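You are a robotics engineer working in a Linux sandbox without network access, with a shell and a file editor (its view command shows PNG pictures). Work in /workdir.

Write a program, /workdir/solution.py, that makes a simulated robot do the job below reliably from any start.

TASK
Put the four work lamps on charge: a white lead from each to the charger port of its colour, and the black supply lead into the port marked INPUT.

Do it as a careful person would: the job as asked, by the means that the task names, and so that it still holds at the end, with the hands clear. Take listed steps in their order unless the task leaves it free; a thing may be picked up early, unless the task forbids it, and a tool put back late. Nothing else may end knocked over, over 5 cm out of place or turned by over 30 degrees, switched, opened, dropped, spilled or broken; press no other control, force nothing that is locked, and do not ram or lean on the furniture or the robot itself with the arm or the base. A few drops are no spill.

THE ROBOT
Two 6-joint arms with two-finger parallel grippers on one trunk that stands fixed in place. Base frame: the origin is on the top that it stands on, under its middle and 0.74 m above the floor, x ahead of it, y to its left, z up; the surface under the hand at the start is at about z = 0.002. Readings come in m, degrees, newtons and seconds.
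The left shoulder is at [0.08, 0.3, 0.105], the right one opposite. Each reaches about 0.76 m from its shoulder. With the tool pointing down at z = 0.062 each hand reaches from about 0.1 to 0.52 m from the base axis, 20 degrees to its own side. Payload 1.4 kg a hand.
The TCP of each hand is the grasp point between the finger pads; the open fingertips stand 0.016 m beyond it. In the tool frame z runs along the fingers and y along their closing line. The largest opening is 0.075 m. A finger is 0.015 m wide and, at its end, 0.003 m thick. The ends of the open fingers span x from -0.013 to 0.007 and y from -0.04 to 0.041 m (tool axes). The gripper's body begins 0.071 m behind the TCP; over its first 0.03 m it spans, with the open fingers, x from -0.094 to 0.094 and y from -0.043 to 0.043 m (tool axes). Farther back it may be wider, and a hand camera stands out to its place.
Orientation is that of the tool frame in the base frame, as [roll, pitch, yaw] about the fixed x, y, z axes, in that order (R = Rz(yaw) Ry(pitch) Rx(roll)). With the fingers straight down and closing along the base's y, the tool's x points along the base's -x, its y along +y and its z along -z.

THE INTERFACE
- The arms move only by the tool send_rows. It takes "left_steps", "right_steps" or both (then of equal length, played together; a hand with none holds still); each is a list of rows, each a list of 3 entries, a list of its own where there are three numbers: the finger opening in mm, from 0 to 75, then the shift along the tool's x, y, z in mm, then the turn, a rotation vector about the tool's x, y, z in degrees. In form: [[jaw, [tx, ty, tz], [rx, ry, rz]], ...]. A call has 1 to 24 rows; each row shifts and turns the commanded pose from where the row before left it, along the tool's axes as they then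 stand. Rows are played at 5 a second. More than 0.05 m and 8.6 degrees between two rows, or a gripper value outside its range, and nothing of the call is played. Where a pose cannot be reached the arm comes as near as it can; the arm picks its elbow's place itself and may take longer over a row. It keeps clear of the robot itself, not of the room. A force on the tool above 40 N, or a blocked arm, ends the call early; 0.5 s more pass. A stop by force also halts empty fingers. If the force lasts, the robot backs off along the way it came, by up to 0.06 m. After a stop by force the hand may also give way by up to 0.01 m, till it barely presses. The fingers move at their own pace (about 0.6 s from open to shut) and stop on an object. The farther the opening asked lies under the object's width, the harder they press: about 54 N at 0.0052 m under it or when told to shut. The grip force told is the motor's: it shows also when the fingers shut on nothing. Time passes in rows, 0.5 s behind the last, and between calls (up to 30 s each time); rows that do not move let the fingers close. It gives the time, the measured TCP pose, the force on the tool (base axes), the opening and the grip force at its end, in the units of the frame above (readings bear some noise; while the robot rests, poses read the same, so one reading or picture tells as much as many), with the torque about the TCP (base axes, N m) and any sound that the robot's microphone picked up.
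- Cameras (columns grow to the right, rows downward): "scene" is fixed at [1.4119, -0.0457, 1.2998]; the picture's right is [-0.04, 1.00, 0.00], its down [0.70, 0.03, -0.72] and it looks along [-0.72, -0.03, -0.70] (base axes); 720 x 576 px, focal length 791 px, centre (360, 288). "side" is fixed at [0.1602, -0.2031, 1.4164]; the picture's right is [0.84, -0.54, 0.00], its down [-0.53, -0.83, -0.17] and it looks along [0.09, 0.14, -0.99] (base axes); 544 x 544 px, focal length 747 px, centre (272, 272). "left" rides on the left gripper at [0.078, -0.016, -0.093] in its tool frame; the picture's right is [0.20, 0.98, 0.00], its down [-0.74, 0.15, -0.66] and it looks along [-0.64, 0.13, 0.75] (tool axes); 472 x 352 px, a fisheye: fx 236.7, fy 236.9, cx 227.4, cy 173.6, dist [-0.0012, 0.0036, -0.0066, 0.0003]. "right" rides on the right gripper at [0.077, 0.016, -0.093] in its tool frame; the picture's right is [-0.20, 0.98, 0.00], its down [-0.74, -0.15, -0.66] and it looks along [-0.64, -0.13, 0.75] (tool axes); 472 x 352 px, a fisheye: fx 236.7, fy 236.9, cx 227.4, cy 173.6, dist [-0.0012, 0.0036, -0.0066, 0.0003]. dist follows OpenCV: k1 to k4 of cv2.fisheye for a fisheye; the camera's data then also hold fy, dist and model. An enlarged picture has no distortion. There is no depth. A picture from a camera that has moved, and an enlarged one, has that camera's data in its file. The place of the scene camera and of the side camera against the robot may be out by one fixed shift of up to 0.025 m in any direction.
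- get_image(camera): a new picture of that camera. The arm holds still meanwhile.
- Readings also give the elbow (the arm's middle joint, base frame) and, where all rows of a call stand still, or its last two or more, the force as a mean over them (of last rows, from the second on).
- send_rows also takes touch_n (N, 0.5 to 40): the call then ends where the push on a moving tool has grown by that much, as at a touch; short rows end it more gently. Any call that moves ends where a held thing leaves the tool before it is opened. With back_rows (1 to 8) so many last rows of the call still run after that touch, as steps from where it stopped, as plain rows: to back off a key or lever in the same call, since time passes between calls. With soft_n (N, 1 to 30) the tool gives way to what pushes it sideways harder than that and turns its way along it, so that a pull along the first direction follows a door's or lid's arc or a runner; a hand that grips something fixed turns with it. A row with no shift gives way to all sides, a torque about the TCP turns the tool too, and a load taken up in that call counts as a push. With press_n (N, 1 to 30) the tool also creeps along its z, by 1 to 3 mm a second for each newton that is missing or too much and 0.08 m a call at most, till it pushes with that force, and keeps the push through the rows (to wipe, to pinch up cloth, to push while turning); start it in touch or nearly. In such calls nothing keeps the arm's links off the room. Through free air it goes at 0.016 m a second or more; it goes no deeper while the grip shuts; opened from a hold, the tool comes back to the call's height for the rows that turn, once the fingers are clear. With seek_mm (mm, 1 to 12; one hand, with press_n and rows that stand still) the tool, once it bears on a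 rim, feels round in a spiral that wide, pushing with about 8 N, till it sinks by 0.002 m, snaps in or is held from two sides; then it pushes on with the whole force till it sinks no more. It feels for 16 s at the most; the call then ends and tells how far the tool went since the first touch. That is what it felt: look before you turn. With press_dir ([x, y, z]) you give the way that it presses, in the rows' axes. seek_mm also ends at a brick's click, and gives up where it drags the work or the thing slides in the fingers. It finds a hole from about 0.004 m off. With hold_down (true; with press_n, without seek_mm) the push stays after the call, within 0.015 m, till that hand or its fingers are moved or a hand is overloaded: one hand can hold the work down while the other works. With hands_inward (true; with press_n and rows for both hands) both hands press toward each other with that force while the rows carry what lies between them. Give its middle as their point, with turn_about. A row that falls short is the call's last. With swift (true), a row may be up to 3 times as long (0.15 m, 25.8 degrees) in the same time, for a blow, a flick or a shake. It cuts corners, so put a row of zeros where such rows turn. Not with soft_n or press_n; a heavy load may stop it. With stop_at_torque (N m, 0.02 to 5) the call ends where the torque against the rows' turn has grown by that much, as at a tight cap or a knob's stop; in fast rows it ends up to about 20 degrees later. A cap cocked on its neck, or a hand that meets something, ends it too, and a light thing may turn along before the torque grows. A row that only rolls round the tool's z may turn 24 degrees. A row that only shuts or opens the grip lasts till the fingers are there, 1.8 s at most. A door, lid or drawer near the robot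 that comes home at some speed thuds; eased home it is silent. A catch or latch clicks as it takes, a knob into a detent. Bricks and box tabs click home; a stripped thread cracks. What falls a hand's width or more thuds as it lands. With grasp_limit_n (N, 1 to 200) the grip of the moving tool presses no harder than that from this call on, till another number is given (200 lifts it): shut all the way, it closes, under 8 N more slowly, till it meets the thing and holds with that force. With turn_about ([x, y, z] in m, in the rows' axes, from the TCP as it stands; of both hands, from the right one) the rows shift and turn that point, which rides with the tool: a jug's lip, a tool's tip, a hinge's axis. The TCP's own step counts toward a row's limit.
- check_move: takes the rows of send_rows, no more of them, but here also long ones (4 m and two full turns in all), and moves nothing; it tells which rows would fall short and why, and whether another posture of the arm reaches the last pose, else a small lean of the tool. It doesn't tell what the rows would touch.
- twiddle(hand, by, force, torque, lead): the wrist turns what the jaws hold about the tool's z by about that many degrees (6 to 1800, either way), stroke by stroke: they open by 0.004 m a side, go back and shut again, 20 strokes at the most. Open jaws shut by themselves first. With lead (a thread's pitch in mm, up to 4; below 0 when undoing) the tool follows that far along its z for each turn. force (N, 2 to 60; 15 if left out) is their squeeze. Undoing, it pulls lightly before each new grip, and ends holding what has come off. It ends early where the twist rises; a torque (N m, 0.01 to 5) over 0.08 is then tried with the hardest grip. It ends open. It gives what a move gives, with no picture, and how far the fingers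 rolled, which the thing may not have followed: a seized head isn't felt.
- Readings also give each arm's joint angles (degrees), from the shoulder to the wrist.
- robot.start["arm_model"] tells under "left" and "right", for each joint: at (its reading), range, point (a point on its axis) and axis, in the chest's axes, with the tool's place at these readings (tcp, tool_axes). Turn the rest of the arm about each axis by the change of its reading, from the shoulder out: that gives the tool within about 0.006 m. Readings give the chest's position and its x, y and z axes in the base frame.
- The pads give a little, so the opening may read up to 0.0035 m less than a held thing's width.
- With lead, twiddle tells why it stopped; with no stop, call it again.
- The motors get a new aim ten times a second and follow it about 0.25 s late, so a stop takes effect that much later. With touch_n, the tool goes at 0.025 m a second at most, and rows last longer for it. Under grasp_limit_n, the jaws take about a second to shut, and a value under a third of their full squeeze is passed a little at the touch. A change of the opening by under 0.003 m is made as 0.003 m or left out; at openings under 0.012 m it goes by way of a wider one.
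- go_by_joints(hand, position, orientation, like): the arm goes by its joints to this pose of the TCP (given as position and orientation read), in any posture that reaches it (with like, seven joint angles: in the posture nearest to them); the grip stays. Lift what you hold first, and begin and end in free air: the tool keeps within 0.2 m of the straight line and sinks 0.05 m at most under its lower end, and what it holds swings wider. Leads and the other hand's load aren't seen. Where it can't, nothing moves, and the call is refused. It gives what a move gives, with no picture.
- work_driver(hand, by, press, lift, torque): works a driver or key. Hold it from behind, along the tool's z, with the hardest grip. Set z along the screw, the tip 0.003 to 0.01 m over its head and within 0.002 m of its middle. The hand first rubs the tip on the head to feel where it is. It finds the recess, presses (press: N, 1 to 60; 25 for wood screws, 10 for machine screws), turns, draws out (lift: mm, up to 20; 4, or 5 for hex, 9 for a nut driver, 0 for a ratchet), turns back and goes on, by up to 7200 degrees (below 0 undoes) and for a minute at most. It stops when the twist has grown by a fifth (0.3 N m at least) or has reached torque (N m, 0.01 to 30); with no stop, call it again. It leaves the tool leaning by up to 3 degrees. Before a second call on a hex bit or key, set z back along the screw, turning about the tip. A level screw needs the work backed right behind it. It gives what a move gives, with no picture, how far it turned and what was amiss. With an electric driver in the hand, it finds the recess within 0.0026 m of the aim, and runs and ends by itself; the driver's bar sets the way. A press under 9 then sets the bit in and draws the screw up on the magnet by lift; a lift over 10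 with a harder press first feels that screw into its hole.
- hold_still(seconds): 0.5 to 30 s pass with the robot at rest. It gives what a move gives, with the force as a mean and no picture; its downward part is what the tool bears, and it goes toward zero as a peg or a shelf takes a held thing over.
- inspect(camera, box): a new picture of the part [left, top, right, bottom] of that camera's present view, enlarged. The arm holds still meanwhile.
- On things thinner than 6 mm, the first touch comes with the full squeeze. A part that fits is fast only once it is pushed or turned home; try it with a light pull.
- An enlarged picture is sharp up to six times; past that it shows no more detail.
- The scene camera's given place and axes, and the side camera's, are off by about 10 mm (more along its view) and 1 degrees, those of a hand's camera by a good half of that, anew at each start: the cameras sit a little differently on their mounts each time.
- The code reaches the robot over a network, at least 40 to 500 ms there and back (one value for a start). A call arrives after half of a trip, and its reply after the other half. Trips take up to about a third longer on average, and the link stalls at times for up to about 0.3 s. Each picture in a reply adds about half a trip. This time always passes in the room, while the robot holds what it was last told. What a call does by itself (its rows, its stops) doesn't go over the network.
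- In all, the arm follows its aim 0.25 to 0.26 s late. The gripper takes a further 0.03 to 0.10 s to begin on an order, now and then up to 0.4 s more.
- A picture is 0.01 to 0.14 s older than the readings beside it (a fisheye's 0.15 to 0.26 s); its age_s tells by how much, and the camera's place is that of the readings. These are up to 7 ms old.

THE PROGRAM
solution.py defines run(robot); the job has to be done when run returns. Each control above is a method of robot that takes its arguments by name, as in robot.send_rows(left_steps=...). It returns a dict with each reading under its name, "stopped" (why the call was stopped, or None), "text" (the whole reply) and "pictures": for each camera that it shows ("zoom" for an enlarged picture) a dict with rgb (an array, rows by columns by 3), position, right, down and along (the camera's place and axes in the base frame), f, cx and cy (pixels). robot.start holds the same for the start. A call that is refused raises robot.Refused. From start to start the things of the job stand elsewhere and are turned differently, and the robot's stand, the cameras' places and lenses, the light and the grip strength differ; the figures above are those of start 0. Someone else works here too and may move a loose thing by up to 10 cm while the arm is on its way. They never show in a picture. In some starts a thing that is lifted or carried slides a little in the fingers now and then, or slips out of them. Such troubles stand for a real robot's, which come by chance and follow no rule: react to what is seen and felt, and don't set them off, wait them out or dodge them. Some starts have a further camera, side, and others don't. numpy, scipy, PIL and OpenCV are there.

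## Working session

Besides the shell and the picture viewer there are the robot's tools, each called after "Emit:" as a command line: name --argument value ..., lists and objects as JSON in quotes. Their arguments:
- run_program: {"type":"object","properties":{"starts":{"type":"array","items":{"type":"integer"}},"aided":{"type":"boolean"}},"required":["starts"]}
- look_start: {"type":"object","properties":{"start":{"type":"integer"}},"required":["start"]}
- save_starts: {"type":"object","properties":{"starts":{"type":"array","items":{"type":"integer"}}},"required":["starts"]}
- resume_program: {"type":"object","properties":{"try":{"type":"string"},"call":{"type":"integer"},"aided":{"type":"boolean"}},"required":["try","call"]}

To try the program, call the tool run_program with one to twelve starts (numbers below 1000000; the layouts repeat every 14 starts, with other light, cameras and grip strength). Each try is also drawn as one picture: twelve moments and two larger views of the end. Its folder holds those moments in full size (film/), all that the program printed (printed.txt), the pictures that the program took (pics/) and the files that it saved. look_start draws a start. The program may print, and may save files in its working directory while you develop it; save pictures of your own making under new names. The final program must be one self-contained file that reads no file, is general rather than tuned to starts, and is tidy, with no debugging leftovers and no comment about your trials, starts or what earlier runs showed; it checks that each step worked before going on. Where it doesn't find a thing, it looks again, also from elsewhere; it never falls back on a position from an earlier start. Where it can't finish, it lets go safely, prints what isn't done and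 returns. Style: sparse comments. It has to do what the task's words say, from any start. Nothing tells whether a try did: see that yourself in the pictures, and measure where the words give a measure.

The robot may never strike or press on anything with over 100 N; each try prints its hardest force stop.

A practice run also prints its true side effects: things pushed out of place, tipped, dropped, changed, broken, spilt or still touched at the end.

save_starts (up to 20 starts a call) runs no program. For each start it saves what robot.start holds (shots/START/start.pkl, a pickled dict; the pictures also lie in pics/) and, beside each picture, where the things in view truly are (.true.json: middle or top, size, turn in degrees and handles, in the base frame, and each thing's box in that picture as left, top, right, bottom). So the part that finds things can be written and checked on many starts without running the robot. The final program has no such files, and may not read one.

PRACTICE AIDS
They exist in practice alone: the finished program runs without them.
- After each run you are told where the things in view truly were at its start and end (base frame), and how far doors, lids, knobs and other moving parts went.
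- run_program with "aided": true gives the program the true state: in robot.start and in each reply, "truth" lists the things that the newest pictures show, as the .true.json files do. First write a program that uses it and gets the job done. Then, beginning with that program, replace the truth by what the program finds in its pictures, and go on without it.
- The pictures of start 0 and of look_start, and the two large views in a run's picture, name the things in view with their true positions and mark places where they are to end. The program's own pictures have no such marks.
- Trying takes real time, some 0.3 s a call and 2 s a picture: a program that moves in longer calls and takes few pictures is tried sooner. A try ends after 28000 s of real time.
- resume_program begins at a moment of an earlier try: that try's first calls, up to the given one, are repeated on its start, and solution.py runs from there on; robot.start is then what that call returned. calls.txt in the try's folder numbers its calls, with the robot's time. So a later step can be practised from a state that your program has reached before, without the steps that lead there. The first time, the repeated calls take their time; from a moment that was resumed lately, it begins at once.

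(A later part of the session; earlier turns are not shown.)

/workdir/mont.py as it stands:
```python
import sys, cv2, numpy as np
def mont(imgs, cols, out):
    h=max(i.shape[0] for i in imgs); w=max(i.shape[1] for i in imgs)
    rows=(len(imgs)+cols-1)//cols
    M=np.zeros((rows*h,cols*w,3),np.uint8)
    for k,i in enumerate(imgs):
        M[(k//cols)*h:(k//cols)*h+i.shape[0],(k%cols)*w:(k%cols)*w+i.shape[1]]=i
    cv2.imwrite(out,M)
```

```bash
cd /workdir; ls runs/003_start2 runs/003_start2/pics; head -c 7000 runs/003_start2/printed.txt; cat runs/003_start2/calls.txt | head -30
```

```text
runs/003_start2:
calls.txt
film
film.png
pics
printed.txt
solution.py

runs/003_start2/pics:
000_left.json
000_left.png
000_right.json
000_right.png
000_scene.json
000_scene.png
000_side.json
000_side.png
001_zoom.json
001_zoom.png
002_zoom.json
002_zoom.png
003_zoom.json
003_zoom.png
004_zoom.json
004_zoom.png
005_zoom.json
005_zoom.png
006_zoom.json
006_zoom.png
007_zoom.json
007_zoom.png
008_zoom.json
008_zoom.png
009_zoom.json
009_zoom.png
010_zoom.json
010_zoom.png
011_zoom.json
011_zoom.png
012_zoom.json
012_zoom.png
013_zoom.json
013_zoom.png
014_zoom.json
014_zoom.png
015_zoom.json
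015_zoom.png
016_zoom.json
016_zoom.png
017_left.json
017_left.png
018_zoom.json
018_zoom.png
019_zoom.json
019_zoom.png
020_zoom.json
020_zoom.png
/workdir/runs/003_start2 ['.link', 'solution.py', 'printed.txt', 'pics'] 3.13.15 (main, Aug  5 2026, 12:25:43) [GCC 15.3.0] 2
['Refused', 'start']
dict_keys(['stopped', 'text', 't', 'left_position', 'left_orientation', 'left_ft_force', 'left_torque', 'left_finger_gap', 'left_grip_force', 'left_joint angles', 'left_elbow', 'right_position', 'right_orientation', 'right_ft_force', 'right_torque', 'right_finger_gap', 'right_grip_force', 'right_joint angles', 'right_elbow', 'chest position', 'chest axes', 'pictures', 'arm_model'])
scene [270, 255, 390, 351] None {'position': array([0.7083, 0.1762, 0.7921]), 'right': array([-0.4645,  0.8856,  0.    ]), 'down': array([ 0.6835,  0.3585, -0.6359]), 'along': array([-0.5631, -0.2954, -0.7718]), 'f': 3891.8, 'cx': 540.0, 'cy': 198.0, 'age_s': 0.09, 'rgb': (576, 720, 3)}
scene [312, 273, 432, 369] None {'position': array([0.7083, 0.1762, 0.7921]), 'right': array([-0.4645,  0.8856,  0.    ]), 'down': array([ 0.6835,  0.3585, -0.6359]), 'along': array([-0.5631, -0.2954, -0.7718]), 'f': 3891.8, 'cx': 288.0, 'cy': 90.0, 'age_s': 0.093, 'rgb': (576, 720, 3)}
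scene [408, 313, 528, 409] None {'position': array([0.7083, 0.1762, 0.7921]), 'right': array([-0.4645,  0.8856,  0.    ]), 'down': array([ 0.6835,  0.3585, -0.6359]), 'along': array([-0.5631, -0.2954, -0.7718]), 'f': 3891.8, 'cx': -288.0, 'cy': -150.0, 'age_s': 0.107, 'rgb': (576, 720, 3)}
scene [439, 265, 559, 361] None {'position': array([0.7083, 0.1762, 0.7921]), 'right': array([-0.4645,  0.8856,  0.    ]), 'down': array([ 0.6835,  0.3585, -0.6359]), 'along': array([-0.5631, -0.2954, -0.7718]), 'f': 3891.8, 'cx': -474.0, 'cy': 138.0, 'age_s': 0.087, 'rgb': (576, 720, 3)}
scene [361, 396, 481, 492] None {'position': array([0.7083, 0.1762, 0.7921]), 'right': array([-0.4645,  0.8856,  0.    ]), 'down': array([ 0.6835,  0.3585, -0.6359]), 'along': array([-0.5631, -0.2954, -0.7718]), 'f': 3891.8, 'cx': -6.0, 'cy': -648.0, 'age_s': 0.101, 'rgb': (576, 720, 3)}
scene [491, 418, 611, 514] None {'position': array([0.7083, 0.1762, 0.7921]), 'right': array([-0.4645,  0.8856,  0.    ]), 'down': array([ 0.6835,  0.3585, -0.6359]), 'along': array([-0.5631, -0.2954, -0.7718]), 'f': 3891.8, 'cx': -786.0, 'cy': -780.0, 'age_s': 0.082, 'rgb': (576, 720, 3)}
scene [196, 319, 316, 415] None {'position': array([0.7083, 0.1762, 0.7921]), 'right': array([-0.4645,  0.8856,  0.    ]), 'down': array([ 0.6835,  0.3585, -0.6359]), 'along': array([-0.5631, -0.2954, -0.7718]), 'f': 3891.8, 'cx': 984.0, 'cy': -186.0, 'age_s': 0.095, 'rgb': (576, 720, 3)}
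scene [267, 324, 387, 420] None {'position': array([0.7083, 0.1762, 0.7921]), 'right': array([-0.4645,  0.8856,  0.    ]), 'down': array([ 0.6835,  0.3585, -0.6359]), 'along': array([-0.5631, -0.2954, -0.7718]), 'f': 3891.8, 'cx': 558.0, 'cy': -216.0, 'age_s': 0.086, 'rgb': (576, 720, 3)}
side [249, 205, 340, 296] None {'position': array([0.1539, 0.101 , 0.9987]), 'right': array([-0.9382, -0.3462,  0.    ]), 'down': array([-0.3387,  0.9179, -0.2068]), 'along': array([ 0.0716, -0.194 , -0.9784]), 'f': 3434.1, 'cx': 137.5, 'cy': 400.5, 'age_s': 0.089, 'rgb': (544, 544, 3)}
side [235, 242, 326, 333] None {'position': array([0.1539, 0.101 , 0.9987]), 'right': array([-0.9382, -0.3462,  0.    ]), 'down': array([-0.3387,  0.9179, -0.2068]), 'along': array([ 0.0716, -0.194 , -0.9784]), 'f': 3434.1, 'cx': 221.2, 'cy': 179.3, 'age_s': 0.092, 'rgb': (544, 544, 3)}
side [205, 326, 295, 416] None {'position': array([0.1539, 0.101 , 0.9987]), 'right': array([-0.9382, -0.3462,  0.    ]), 'down': array([-0.3387,  0.9179, -0.2068]), 'along': array([ 0.0716, -0.194 , -0.9784]), 'f': 3472.3, 'cx': 405.0, 'cy': -326.4, 'age_s': 0.096, 'rgb': (544, 544, 3)}
side [259, 353, 350, 443] None {'position': array([0.1539, 0.101 , 0.9987]), 'right': array([-0.9382, -0.3462,  0.    ]), 'down': array([-0.3387,  0.9179, -0.2068]), 'along': array([ 0.0716, -0.194 , -0.9784]), 'f': 3434.1, 'cx': 77.7, 'cy': -481.2, 'age_s': 0.076, 'rgb': (544, 544, 3)}
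side [137, 294, 228, 385] None {'position': array([0.1539, 0.101 , 0.9987]), 'right': array([-0.9382, -0.3462,  0.    ]), 'down': array([-0.3387,  0.9179, -0.2068]), 'along': array([ 0.0716, -0.194 , -0.9784]), 'f': 3434.1, 'cx': 807.0, 'cy': -131.5, 'age_s': 0.09, 'rgb': (544, 544, 3)}
side [129, 395, 219, 486] None {'position': array([0.1539, 0.101 , 0.9987]), 'right': array([-0.9382, -0.3462,  0.    ]), 'down': array([-0.3387,  0.9179, -0.2068]), 'along': array([ 0.0716, -0.194 , -0.9784]), 'f': 3434.1, 'cx': 857.8, 'cy': -735.3, 'age_s': 0.104, 'rgb': (544, 544, 3)}
side [191, 160, 281, 251] None {'position': array([0.1539, 0.101 , 0.9987]), 'right': array([-0.9382, -0.3462,  0.    ]), 'down': array([-0.3387,  0.9179, -0.2068]), 'along': array([ 0.0716, -0.194 , -0.9784]), 'f': 3434.1, 'cx': 487.2, 'cy': 669.5, 'age_s': 0.074, 'rgb': (544, 544, 3)}
side [193, 215, 283, 306] None {'position': array([0.1539, 0.101 , 0.9987]), 'right': array([-0.9382, -0.3462,  0.    ]), 'down': array([-0.3387,  0.9179, -0.2068]), 'along': array([ 0.0716, -0.194 , -0.9784]), 'f': 3434.1, 'cx': 475.3, 'cy': 340.7, 'age_s': 0.078, 'rgb': (544, 544, 3)}
dict_keys(['stopped', 'text', '5.98 times; it has an f, cx and cy of its own', 'pictures']) 5.98 times; it has an f, cx and cy of its own
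dict_keys(['stopped', 'text', 'taken', 'pictures']) taken
{'position': array([0.3222, 0.279 , 0.2097]), 'right': array([-0.209 ,  0.9779, -0.0068]), 'down': array([0.7437, 0.1634, 0.6483]), 'along': array([ 0.635 ,  0.1305, -0.7614]), 'f': 505.3, 'cx': 385.5, 'cy': 556.8, 'age_s': 0.189, 'rgb': (472, 472, 3)}
{'position': array([0.3222, 0.279 , 0.2097]), 'right': array([-0.209 ,  0.9779, -0.0068]), 'down': array([0.7437, 0.1634, 0.6483]), 'along': array([ 0.635 ,  0.1305, -0.7614]), 'f': 110.0, 'cx': 235.8, 'cy': 235.8, 'age_s': 0.193, 'rgb': (472, 472, 3)}
{'position': array([0.3222, 0.279 , 0.2097]), 'right': array([-0.209 ,  0.9779, -0.0068]), 'down': array([0.7437, 0.1634, 0.6483]), 'along': array([ 0.635 ,  0.1305, -0.7614]), 'f': 1082.4, 'cx': 223.2, 'cy': 349.8, 'age_s': 0.206, 'rgb': (472, 472, 3)}
dict_keys(['stopped', 'text', 't', 'left_position', 'left_orientation', 'left_ft_force', 'left_torque', 'left_finger_gap', 'left_grip_force', 'left_joint angles', 'left_elbow', 'right_position', 'right_orientation', 'right_ft_force', 'right_torque', 'right_finger_gap', 'right_grip_force', 'right_joint angles', 'right_elbow', "left joints allow a turn about the tool's z of", 'chest position', 'chest axes', 'pictures']) dict_keys([]) t: 2.7
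left_position: [0.3997, 0.2949, 0.1461]
left_orientation: [-179.4, 0.6, -179.6]
left_ft_force: [-6.1, 0.5, -3.1]
left_torque: [0.02, -0.08, 0.02]
left_finger_gap: 0.0305
left_grip_force: 0.1
left_joint angles: [0.5, 25.3, 0.0, 68.6, 85.5, 89.5, 0.9]
left_elbow: [0.1929, 0.2991, 0.344]
right_position: [0.3984, -0.2946, 0.1223]
right_orientation: [179.5, -1.1, 179.9]
right_ft_force: [0.0, 0.3, 0.7]
right_torque: [-0.03, -0.01, -0.02]
right_fing1 0.1 s inspect
2 0.1 s inspect
3 0.2 s inspect
4 0.3 s inspect
5 0.4 s inspect
6 0.5 s inspect
7 0.5 s inspect
8 0.6 s inspect
9 0.7 s inspect
10 0.8 s inspect
11 0.8 s inspect
12 0.9 s inspect
13 1.0 s inspect
14 1.1 s inspect
15 1.1 s inspect
16 1.2 s inspect
17 1.3 s get_image
18 1.4 s inspect
19 1.4 s inspect
20 1.5 s inspect
21 2.7 s send_rows
22 2.7 s check_move
23 3.8 s hold_still
```

```bash
cd /workdir; python3 -c "
from mont import *
L=lambda k:cv2.imread(f'runs/003_start2/pics/{k:03d}_zoom.png')
mont([L(k) for k in (1,2,3,4,5,6)],2,'v/a.png')
mont([L(k) for k in (9,11,12,13,14,15)],3,'v/b.png')
mont([L(k) for k in (18,19,20)],3,'v/c.png')
"
```

```text
(no output)
```

View /workdir/v/a.png

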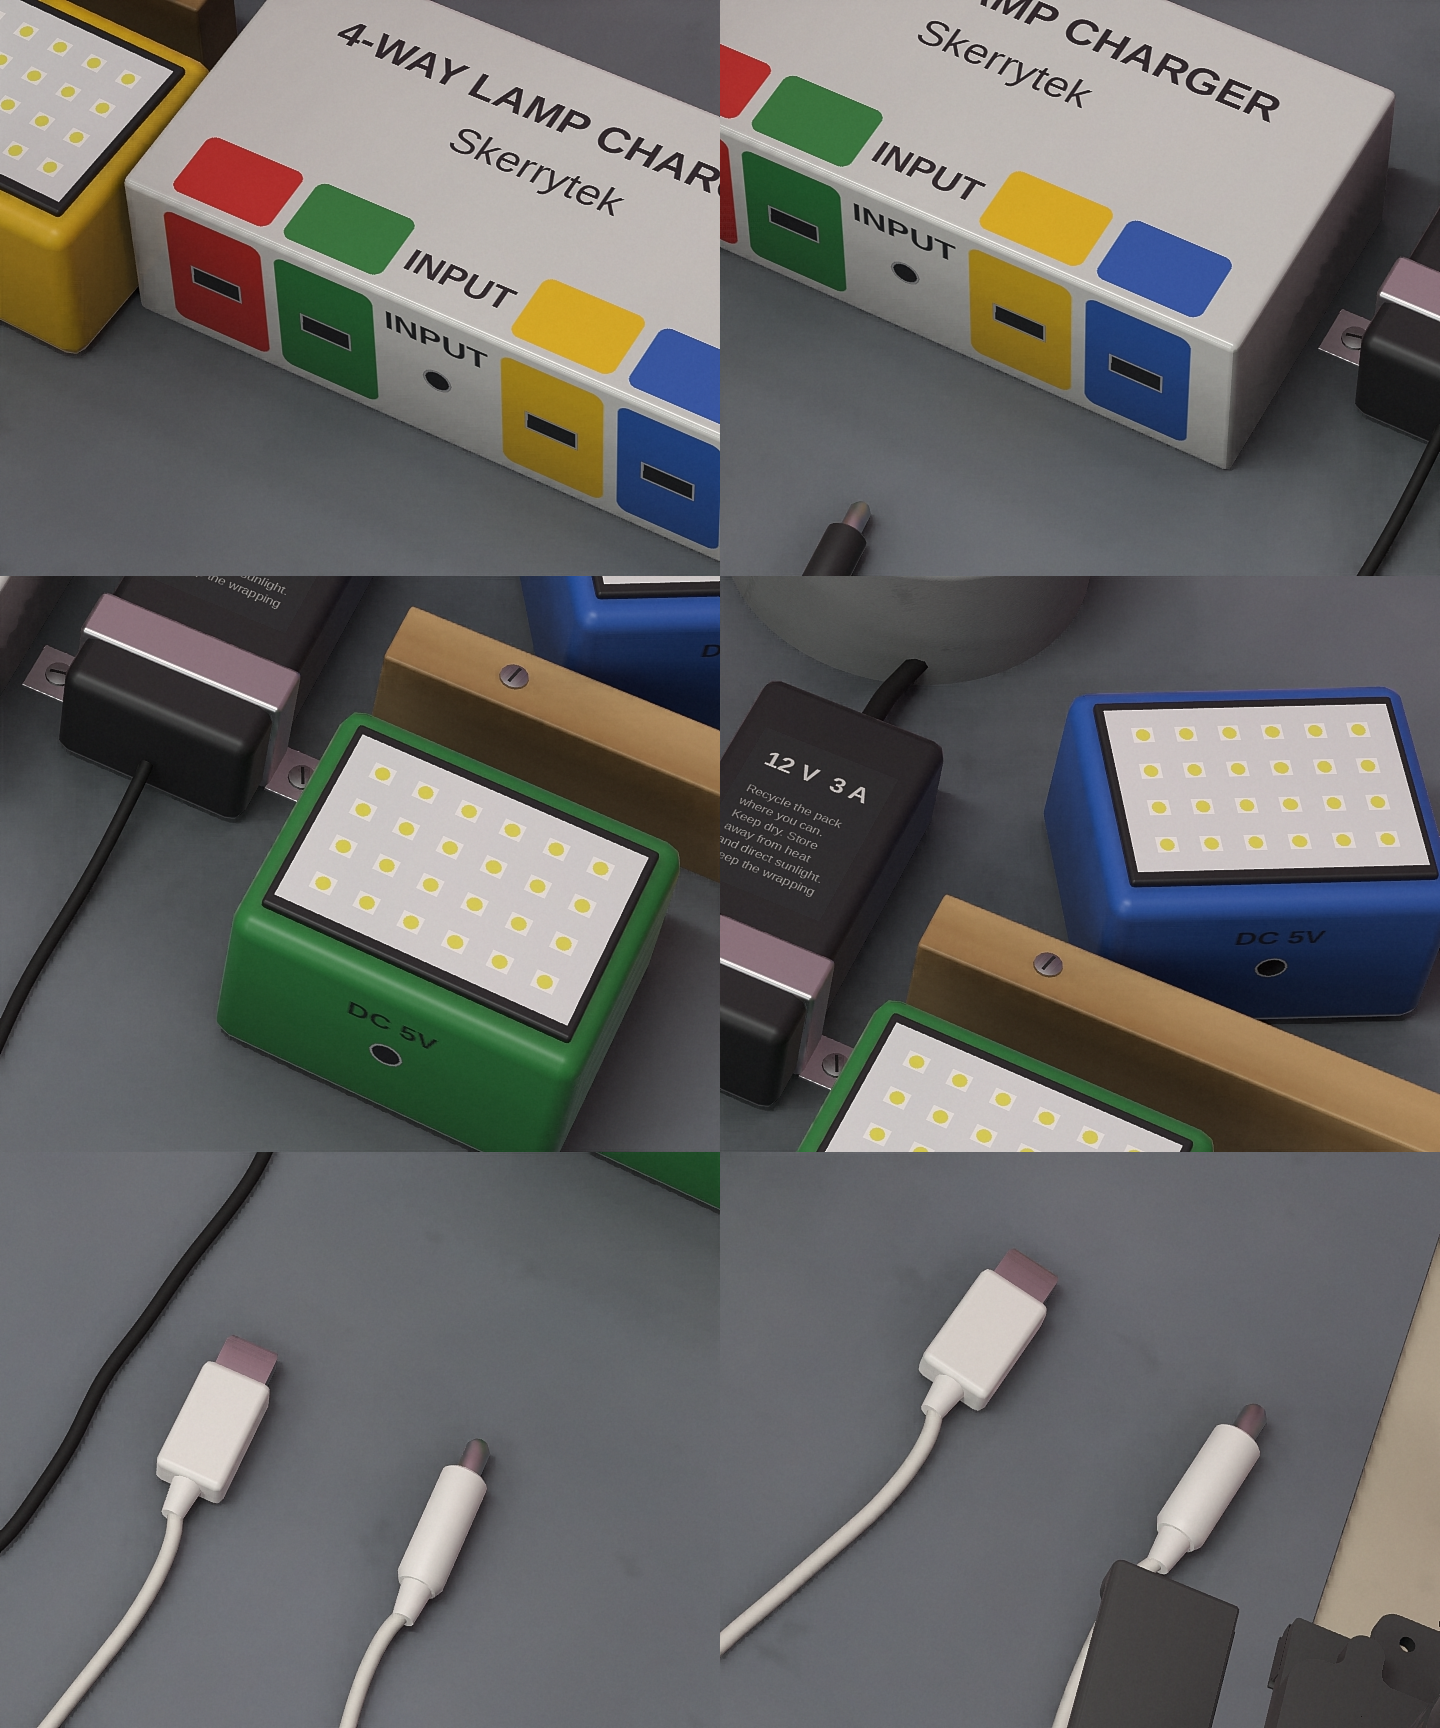

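View /workdir/v/b.png

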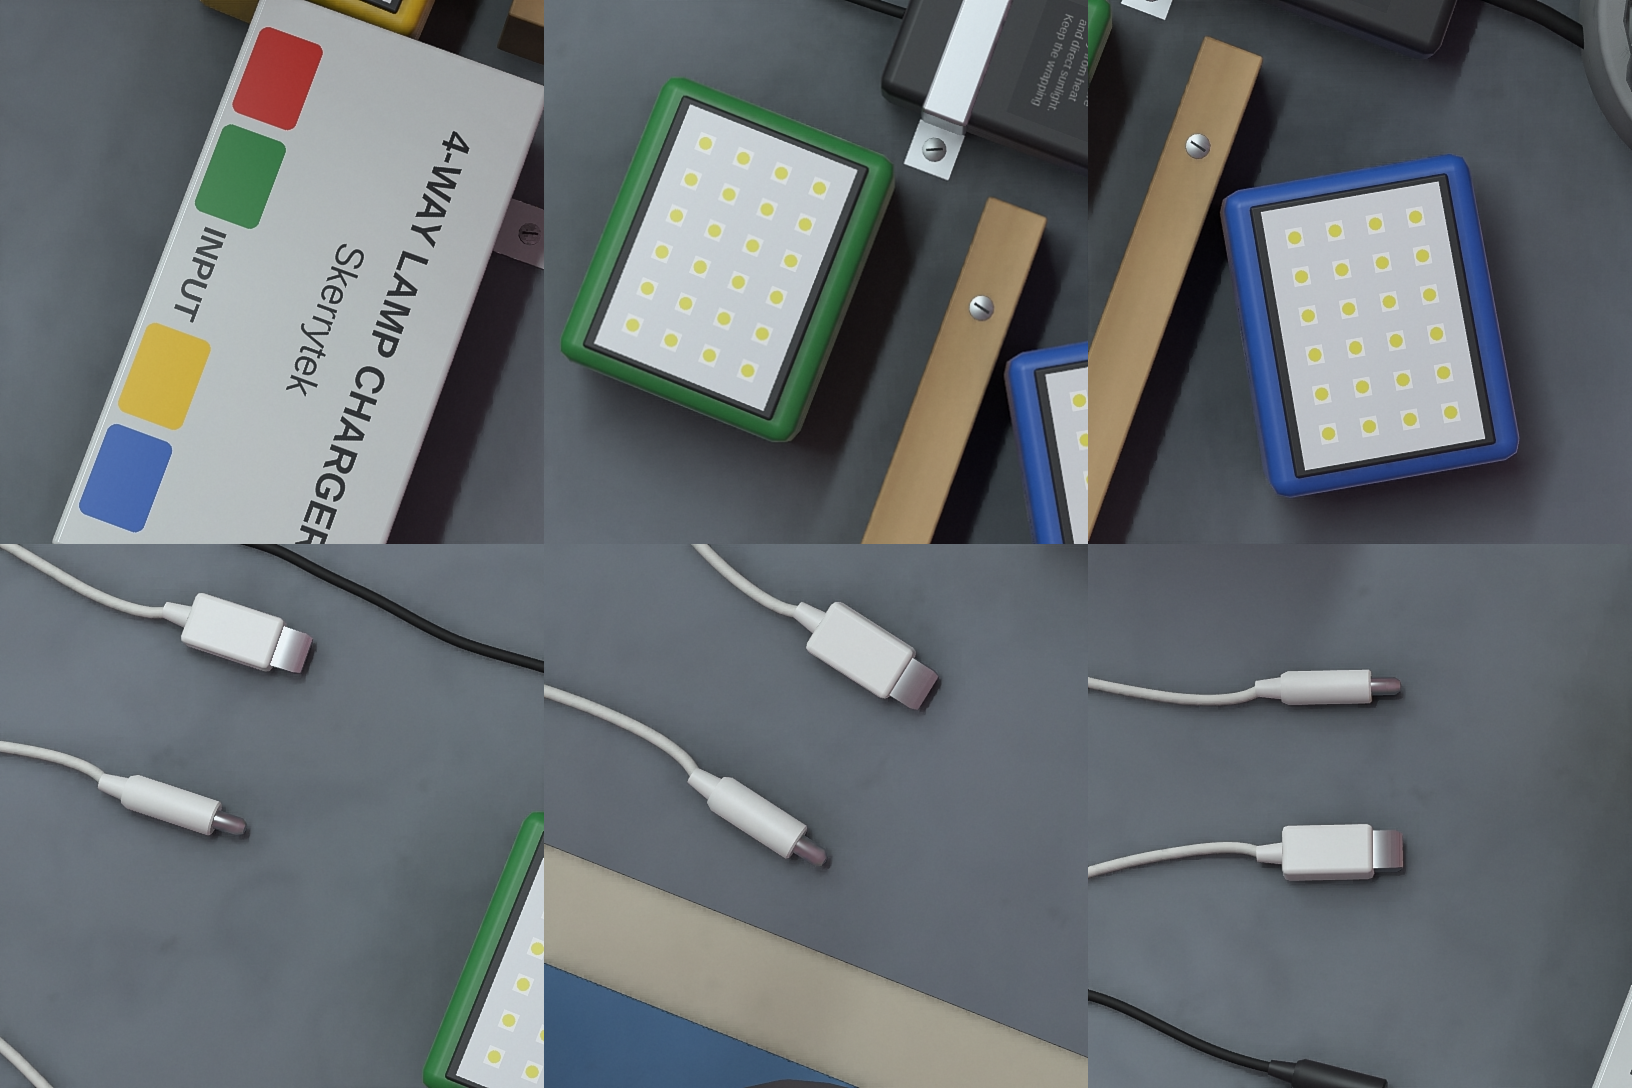

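View /workdir/v/c.png

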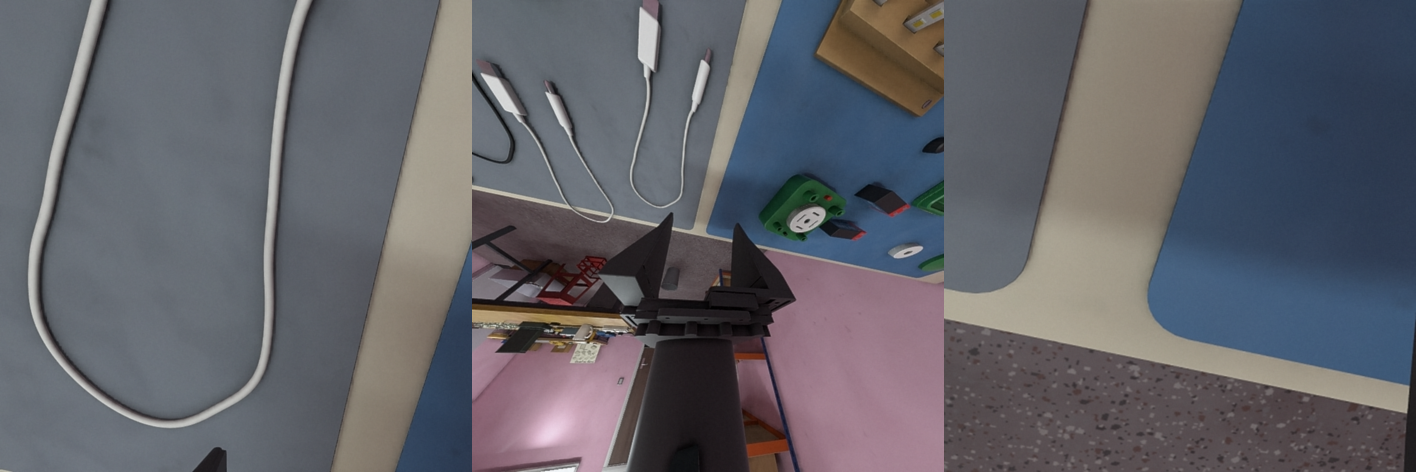

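```bash
cd /workdir; cat > kin.py <<'E'
import numpy as np
from scipy.spatial.transform import Rotation as Rot
def rotv(v): return Rot.from_rotvec(v).as_matrix()
def logR(R): return Rot.from_matrix(R).as_rotvec()
def Rz(a): return rotv([0,0,np.radians(a)])
def Ry(a): return rotv([0,np.radians(a),0])
def Rx(a): return rotv([np.radians(a),0,0])
DOWN=np.diag([-1.,1,-1])
def T(R=np.eye(3),p=(0,0,0)):
    M=np.eye(4);M[:3,:3]=R;M[:3,3]=p;return M
class Kin:
    def __init__(s,m,chest):
        J=[0,1,3,4,5,6]
        s.at=np.radians(m['at'])[J]; s.rng=np.radians(m['range'])[J]
        s.pt=np.array(m['point'])[J]+chest; s.ax=np.array(m['axis'])[J]; s.ax/=np.linalg.norm(s.ax,axis=1)[:,None]
        s.T0=T(Rot.from_matrix(np.array(m['tool_axes']).T).as_matrix(),np.array(m['tcp'])+chest)
    def fk(s,q):
        M=np.eye(4);P=[];A=[]
        for i in range(6):
            P.append(M[:3,:3]@s.pt[i]+M[:3,3]);A.append(M[:3,:3]@s.ax[i])
            R=rotv(s.ax[i]*(q[i]-s.at[i])); M=M@T(R,s.pt[i]-R@s.pt[i])
        M=M@s.T0;P=np.array(P);A=np.array(A)
        return M,np.vstack([np.cross(A,M[:3,3]-P).T,A.T]),P
    def ik(s,M,q=None,clip=False):
        q=s.at.copy() if q is None else q.copy()
        for _ in range(100):
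            C,J,_=s.fk(q)
            e=np.r_[M[:3,3]-C[:3,3],logR(M[:3,:3]@C[:3,:3].T)]
            if np.abs(e).max()<1e-5: break
            W=np.array([1,1,1,.2,.2,.2]); Jw=J*W[:,None]
            d=np.linalg.solve(Jw.T@Jw+1e-5*np.eye(6),Jw.T@(e*W)); d*=min(1,0.3/np.abs(d).max())
            q+=d
            if clip:q=np.clip(q,s.rng[:,0],s.rng[:,1])
        return q,np.abs(e).max()
E
python3 -c "
from kin import *
import pickle
np.set_printoptions(precision=1,suppress=True,linewidth=200)
s=pickle.load(open('shots/0/start.pkl','rb'))
k=Kin(s['arm_model']['right'],np.array(s['chest position']))
for z in (0.018,0.04,0.08,0.12,0.2):
  for r in (0.1,0.15,0.2,0.25,0.3,0.4,0.45,0.5,0.53,0.56):
    q,e=k.ik(T(DOWN,(0.06+r,-0.3,z))); print(z,r,np.degrees(q),round(e,4))
"
```

```text
0.018 0.1 [ -0.  -25.4 148.9  56.5  90.   -0. ] 0.0
0.018 0.15 [ -0.  -12.1 140.4  51.7  90.   -0. ] 0.0
0.018 0.2 [ -0.   -0.5 130.3  50.2  90.   -0. ] 0.0
0.018 0.25 [ -0.    9.9 118.8  51.2  90.   -0. ] 0.0
0.018 0.3 [ -0.   20.  105.8  54.2  90.   -0. ] 0.0
0.018 0.4 [-0.  41.7 72.  66.3 90.  -0. ] 0.0
0.018 0.45 [ 0.  57.2 44.1 78.6 90.  -0. ] 0.0
0.018 0.5 [ 0.  76.5  7.9 95.3 90.  -0. ] 0.0294
0.018 0.53 [ 0.  78.2  6.1 95.1 90.  -0. ] 0.0555
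0.018 0.56 [ 0.  79.4  4.9 94.6 90.  -0. ] 0.0821
0.04 0.1 [ -0.  -27.3 144.6  62.7  90.   -0. ] 0.0
0.04 0.15 [ -0.  -14.2 136.6  57.6  90.   -0. ] 0.0
0.04 0.2 [ -0.   -2.6 126.9  55.7  90.   -0. ] 0.0
0.04 0.25 [ -0.    8.1 115.6  56.3  90.   -0. ] 0.0
0.04 0.3 [ -0.   18.4 102.7  58.9  90.   -0. ] 0.0
0.04 0.4 [-0.  40.9 68.3 70.8 90.  -0. ] 0.0
0.04 0.45 [ 0.  58.2 37.3 84.5 90.  -0. ] 0.0
0.04 0.5 [ 0.  75.5  5.5 98.6 90.  -0. ] 0.0344
0.04 0.53 [ 0.  76.6  4.9 97.7 90.  -0. ] 0.0604
0.04 0.56 [ 0.  77.4  4.9 96.6 90.  -0. ] 0.0868
0.08 0.1 [ -0.  -28.9 136.2  72.7  90.   -0. ] 0.0
0.08 0.15 [ -0.  -16.6 128.9  67.6  90.   -0. ] 0.0
0.08 0.2 [ -0.   -5.1 119.7  65.4  90.   -0. ] 0.0
0.08 0.25 [ -0.    5.7 108.8  65.4  90.   -0. ] 0.0
0.08 0.3 [-0.  16.4 95.9 67.6 90.  -0. ] 0.0
0.08 0.4 [-0.  40.7 59.5 79.7 90.  -0. ] 0.0
0.08 0.45 [ 0.  64.9 15.1 99.9 90.  -0. ] 0.0088
0.08 0.5 [  0.   71.8   4.9 102.7  90.   -0. ] 0.0459
0.08 0.53 [  0.   72.9   4.9 101.3  90.   -0. ] 0.071
0.08 0.56 [  0.   73.8   4.9 100.   90.   -0. ] 0.0966
0.12 0.1 [ -0.  -28.7 127.1  81.7  90.   -0. ] 0.0
0.12 0.15 [ -0.  -17.2 120.2  77.   90.   -0. ] 0.0
0.12 0.2 [ -0.   -6.1 111.5  74.6  90.   -0. ] 0.0
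0.12 0.25 [ -0.    4.8 100.7  74.5  90.   -0. ] 0.0
0.12 0.3 [-0.  15.8 87.7 76.5 90.  -0. ] 0.0
0.12 0.4 [-0.  42.8 46.8 90.4 90.  -0. ] 0.0
0.12 0.45 [  0.   65.9   4.9 108.9  90.   -0. ] 0.02
0.12 0.5 [  0.   68.2   4.9 106.2  90.   -0. ] 0.0589
0.12 0.53 [  0.   69.3   4.9 104.7  90.   -0. ] 0.083
0.12 0.56 [  0.   70.4   4.9 103.3  90.    0. ] 0.1078
0.2 0.1 [ -0.  -24.5 106.1  98.4  90.   -0. ] 0.0
0.2 0.15 [ -0.  -14.3  99.7  94.6  90.   -0. ] 0.0
0.2 0.2 [-0.  -3.8 91.  92.8 90.  -0. ] 0.0
0.2 0.25 [-0.   7.1 79.7 93.1 90.  -0. ] 0.0
0.2 0.3 [-0.  19.2 64.6 96.2 90.  -0. ] 0.0
0.2 0.4 [ -0.   55.9   4.9 118.9  90.   -0. ] 0.0196
0.2 0.45 [  0.   58.9   4.9 115.6  90.   -0. ] 0.0521
0.2 0.5 [  0.   61.4   4.9 112.6  90.   -0. ] 0.0873
0.2 0.53 [  0.   62.8   4.9 111.   90.    0. ] 0.1096
0.2 0.56 [  0.   64.1   4.9 109.4  90.    0. ] 0.1327
```

```bash
cd /workdir; cat > dev.py <<'E'
import numpy as np, pickle
from kin import *
np.set_printoptions(precision=2,suppress=True,linewidth=200)
def pose(r,h): return T(Rot.from_euler('xyz',r[h+'_orientation'],degrees=True).as_matrix(),r[h+'_position'])
class Arm:
    def __init__(s,robot,h):
        s.r=robot;s.h=h;s.last=robot.start;s.cmd=pose(robot.start,h);s.jaw=75
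    def rows(s,M,step=0.03,astep=8,n=None):
        a=s.cmd; d=M[:3,3]-a[:3,3]; w=logR(M[:3,:3]@a[:3,:3].T)
        n=n or max(1,int(np.ceil(max(np.linalg.norm(d)/step,np.degrees(np.linalg.norm(w))/astep))))
        out=[];R=a[:3,:3]
        for i in range(n):
            out.append([s.jaw,(R.T@d/n*1000).tolist(),np.degrees(R.T@w/n).tolist()]); R=rotv(w/n)@R
        return out
    def go(s,M,step=0.03,n=None,still=0,tag='',**kw):
        rows=s.rows(M,step,n=n)+[[s.jaw,[0,0,0],[0,0,0]]]*still
        for i in range(0,len(rows),24):
            s.last=s.r.send_rows(**{s.h+'_steps':rows[i:i+24]},**kw)
        s.cmd=M.copy(); s.show(tag); return s.last
    def wait(s,t=0.5,tag='wait'):
        s.last=s.r.hold_still(seconds=t); s.show(tag)
    def show(s,tag=''):
        r=s.last;P=pose(r,s.h)
        print(f"{tag:10s} t={r['t']} cmd",s.cmd[:3,3]*1000,'err',(P[:3,3]-s.cmd[:3,3])*1000,np.degrees(logR(P[:3,:3]@s.cmd[:3,:3].T)),'F',r[s.h+'_ft_force'],'q',r[s.h+'_joint angles'],r[s.h+'_finger_gap'],r['stopped'] or '')
E
cat > solution.py <<'E'
import sys; sys.path.insert(0,'/workdir')
from dev import *
def run(robot):
    a=Arm(robot,'right')
    for i in range(3): a.go(a.cmd,tag='zero')
    M=T(DOWN,(0.30,-0.2,0.06)); a.go(M,tag='go')
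    for i in range(4): a.wait()
    for i in range(2): a.go(a.cmd,tag='zero')
    for ax in range(3):
        for sg in (1,-1):
            for i in range(5):
                M=a.cmd.copy(); M[ax,3]+=0.001*sg; a.go(M,tag=f'ax{ax} {sg}')
            a.wait()
    for ax in range(3):
        for sg in (1,-1):
            for i in range(3):
                M=a.cmd.copy(); M[:3,:3]=rotv(np.eye(3)[ax]*np.radians(sg))@M[:3,:3]; a.go(M,tag=f'rot{ax} {sg}')
    a.jaw=0
    a.go(T(DOWN,(0.42,-0.26,0.06)),tag='go');a.wait()
    for z in np.arange(0.03,-0.01,-0.003):
        a.go(T(DOWN,(0.42,-0.26,z)),tag='down')
    print(a.last['text'])
    a.wait();a.wait()
    a.go(T(DOWN,(0.42,-0.26,0.06)),tag='go');a.wait()
    a.go(T(DOWN,(0.42,-0.26,0.0)),tag='touch',touch_n=3); print(a.last['text'])
    a.go(a.cmd,tag='zero');a.wait()
E
```

```text
(no output)
```

Emit:
run_program --starts '[2]'

```text
start 2: the program ran to its end; ended at 73 s after 87 calls; force stops 0; side effects: none; picture: runs/004_start2/film.png
truly, at the start (base frame, m): white lead middle [0.391, -0.332, 0.004]; white flat plug middle [0.283, -0.324, 0.007], turned 100.0 degrees; white round plug middle [0.292, -0.377, 0.007], turned 100.0 degrees; white lead middle [0.434, -0.149, 0.004]; white flat plug middle [0.326, -0.164, 0.007], turned 112.0 degrees; white round plug middle [0.346, -0.214, 0.007], turned 112.0 degrees; white lead middle [0.455, 0.071, 0.004]; white flat plug middle [0.351, 0.04, 0.007], turned 92.0 degrees; white round plug middle [0.348, 0.094, 0.007], turned 92.0 degrees; white lead middle [0.382, 0.21, 0.004]; white flat plug middle [0.273, 0.203, 0.007], turned 79.0 degrees; white round plug middle [0.283, 0.256, 0.007], turned 79.0 degrees; black supply lead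 middle [0.348, -0.025, 0.004]; black round plug middle [0.295, -0.095, 0.007], turned 96.0 degrees; lantern deck middle [0.382, 0.468, 0.028], turned 82.0 degrees; led board middle [0.211, 0.382, 0.043], turned 90.0 degrees
truly, at the end (base frame, m): white lead middle [0.391, -0.332, 0.004]; white flat plug middle [0.283, -0.324, 0.007], turned 100.0 degrees; white round plug middle [0.292, -0.377, 0.007], turned 100.0 degrees; white lead middle [0.434, -0.149, 0.004]; white flat plug middle [0.326, -0.164, 0.007], turned 112.0 degrees; white round plug middle [0.346, -0.214, 0.007], turned 112.0 degrees; white lead middle [0.455, 0.071, 0.004]; white flat plug middle [0.351, 0.04, 0.007], turned 92.0 degrees; white round plug middle [0.348, 0.094, 0.007], turned 92.0 degrees; white lead middle [0.382, 0.21, 0.004]; white flat plug middle [0.273, 0.203, 0.007], turned 79.0 degrees; white round plug middle [0.283, 0.256, 0.007], turned 79.0 degrees; black supply lead middle [0.348, -0.025, 0.004]; black round plug middle [0.295, -0.095, 0.007], turned 96.0 degrees; lantern deck middle [0.382, 0.468, 0.028], turned 82.0 degrees; yellow work lamp middle [0.207, -0.249, 0.028], turned 87.0 degrees

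right_ft_force: [4.8, 0.4, 13.9]
right_torque: [-0.02, 0.16, -0.04]
right_finger_gap: 0.0
right_grip_force: 38.6
right_joint angles: [5.8, 32.6, 0.0, 87.2, 59.1, 89.8, 6.1]
right_elbow: [0.221, -0.2839, 0.3269]
right joints allow a turn about the tool's z of: [110.0, -130.0]
chest position: [-0.0, -0.0001, 0.1049]
chest axes: [[1.0, 0.0, 0.0002], [0.0, 1.0, -0.0001], [-0.0002, 0.0001, 1.0]]
wait       t=66.3 cmd [ 420. -260.   -9.] err [ 3.2  2.  25.9] [ 0.4 -1.1 -0.3] F [5.4, 1.4, 12.8] q [5.8, 32.6, 0.0, 87.2, 59.1, 89.8, 6.1] 0.0 
wait       t=67.4 cmd [ 420. -260.   -9.] err [ 3.2  2.  25.9] [ 0.4 -1.1 -0.3] F [5.3, 1.3, 13.9] q [5.8, 32.6, 0.0, 87.2, 59.1, 89.8, 6.1] 0.0 
go         t=68.5 cmd [ 420. -260.   60.] err [  0.4   1.8 -12.7] [ 0.2  0.8 -0.3] F [0.7, 0.5, -2.5] q [5.8, 32.3, 0.0, 80.9, 67.7, 89.8, 6.0] 0.0 
wait       t=69.6 cmd [ 420. -260.   60.] err [ -3.7   1.3 -11.4] [ 0.   1.8 -0.3] F [-0.4, 0.1, -3.4] q [5.8, 32.3, 0.0, 80.8, 68.7, 89.8, 6.0] 0.0 
touch      t=70.7 cmd [ 420. -260.    0.] err [-3.1  1.8 48.1] [ 0.1  1.7 -0.2] F [0.2, -0.3, -0.4] q [5.8, 32.3, 0.0, 80.8, 68.5, 89.7, 6.0] 0.0 stopped in row 1 (right hand): the force on the tool changed by as much as was asked; the commanded pose now lies on the row's line, as far along as the tool got
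t: 70.7
left_position: [0.398, 0.2949, 0.1145]
left_orientation: [-179.5, -0.6, -179.6]
left_ft_force: [0.7, -0.3, 0.3]
left_torque: [-0.01, 0.01, -0.01]
left_finger_gap: 0.075
left_grip_force: 0.2
left_joint angles: [0.5, 25.2, 0.0, 76.2, 79.2, 89.5, 0.9]
left_elbow: [0.1921, 0.299, 0.3439]
right_position: [0.4169, -0.2582, 0.0481]
right_orientation: [179.9, -1.7, 179.8]
right_ft_force: [0.2, -0.3, -0.4]
right_torque: [0.02, 0.01, 0.0]
right_finger_gap: 0.0
right_grip_force: 38.4
right_joint angles: [5.8, 32.3, 0.0, 80.8, 68.5, 89.7, 6.0]
right_elbow: [0.2199, -0.284, 0.328]
right joints allow a turn about the tool's z of: [110.0, -130.0]
chest position: [-0.0, -0.0001, 0.1049]
chest axes: [[1.0, 0.0, 0.0], [0.0, 1.0, 0.0], [0.0, 0.0, 1.0]]
stopped in row 1 (right hand): the force on the tool changed by as much as was asked; the commanded pose now lies on the row's line, as far along as the tool got
zero       t=71.5 cmd [ 420. -260.    0.] err [-3.1  1.8 48.1] [ 0.1  1.7 -0.2] F [-0.3, -0.6, 0.4] q [5.8, 32.3, 0.0, 80.8, 68.5, 89.7, 6.0] 0.0 
wait       t=72.5 cmd [ 420. -260.    0.] err [-3.1  1.8 48.1] [ 0.1  1.7 -0.2] F [0.3, 0.0, 0.5] q [5.8, 32.3, 0.0, 80.8, 68.5, 89.7, 6.0] 0.0
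```

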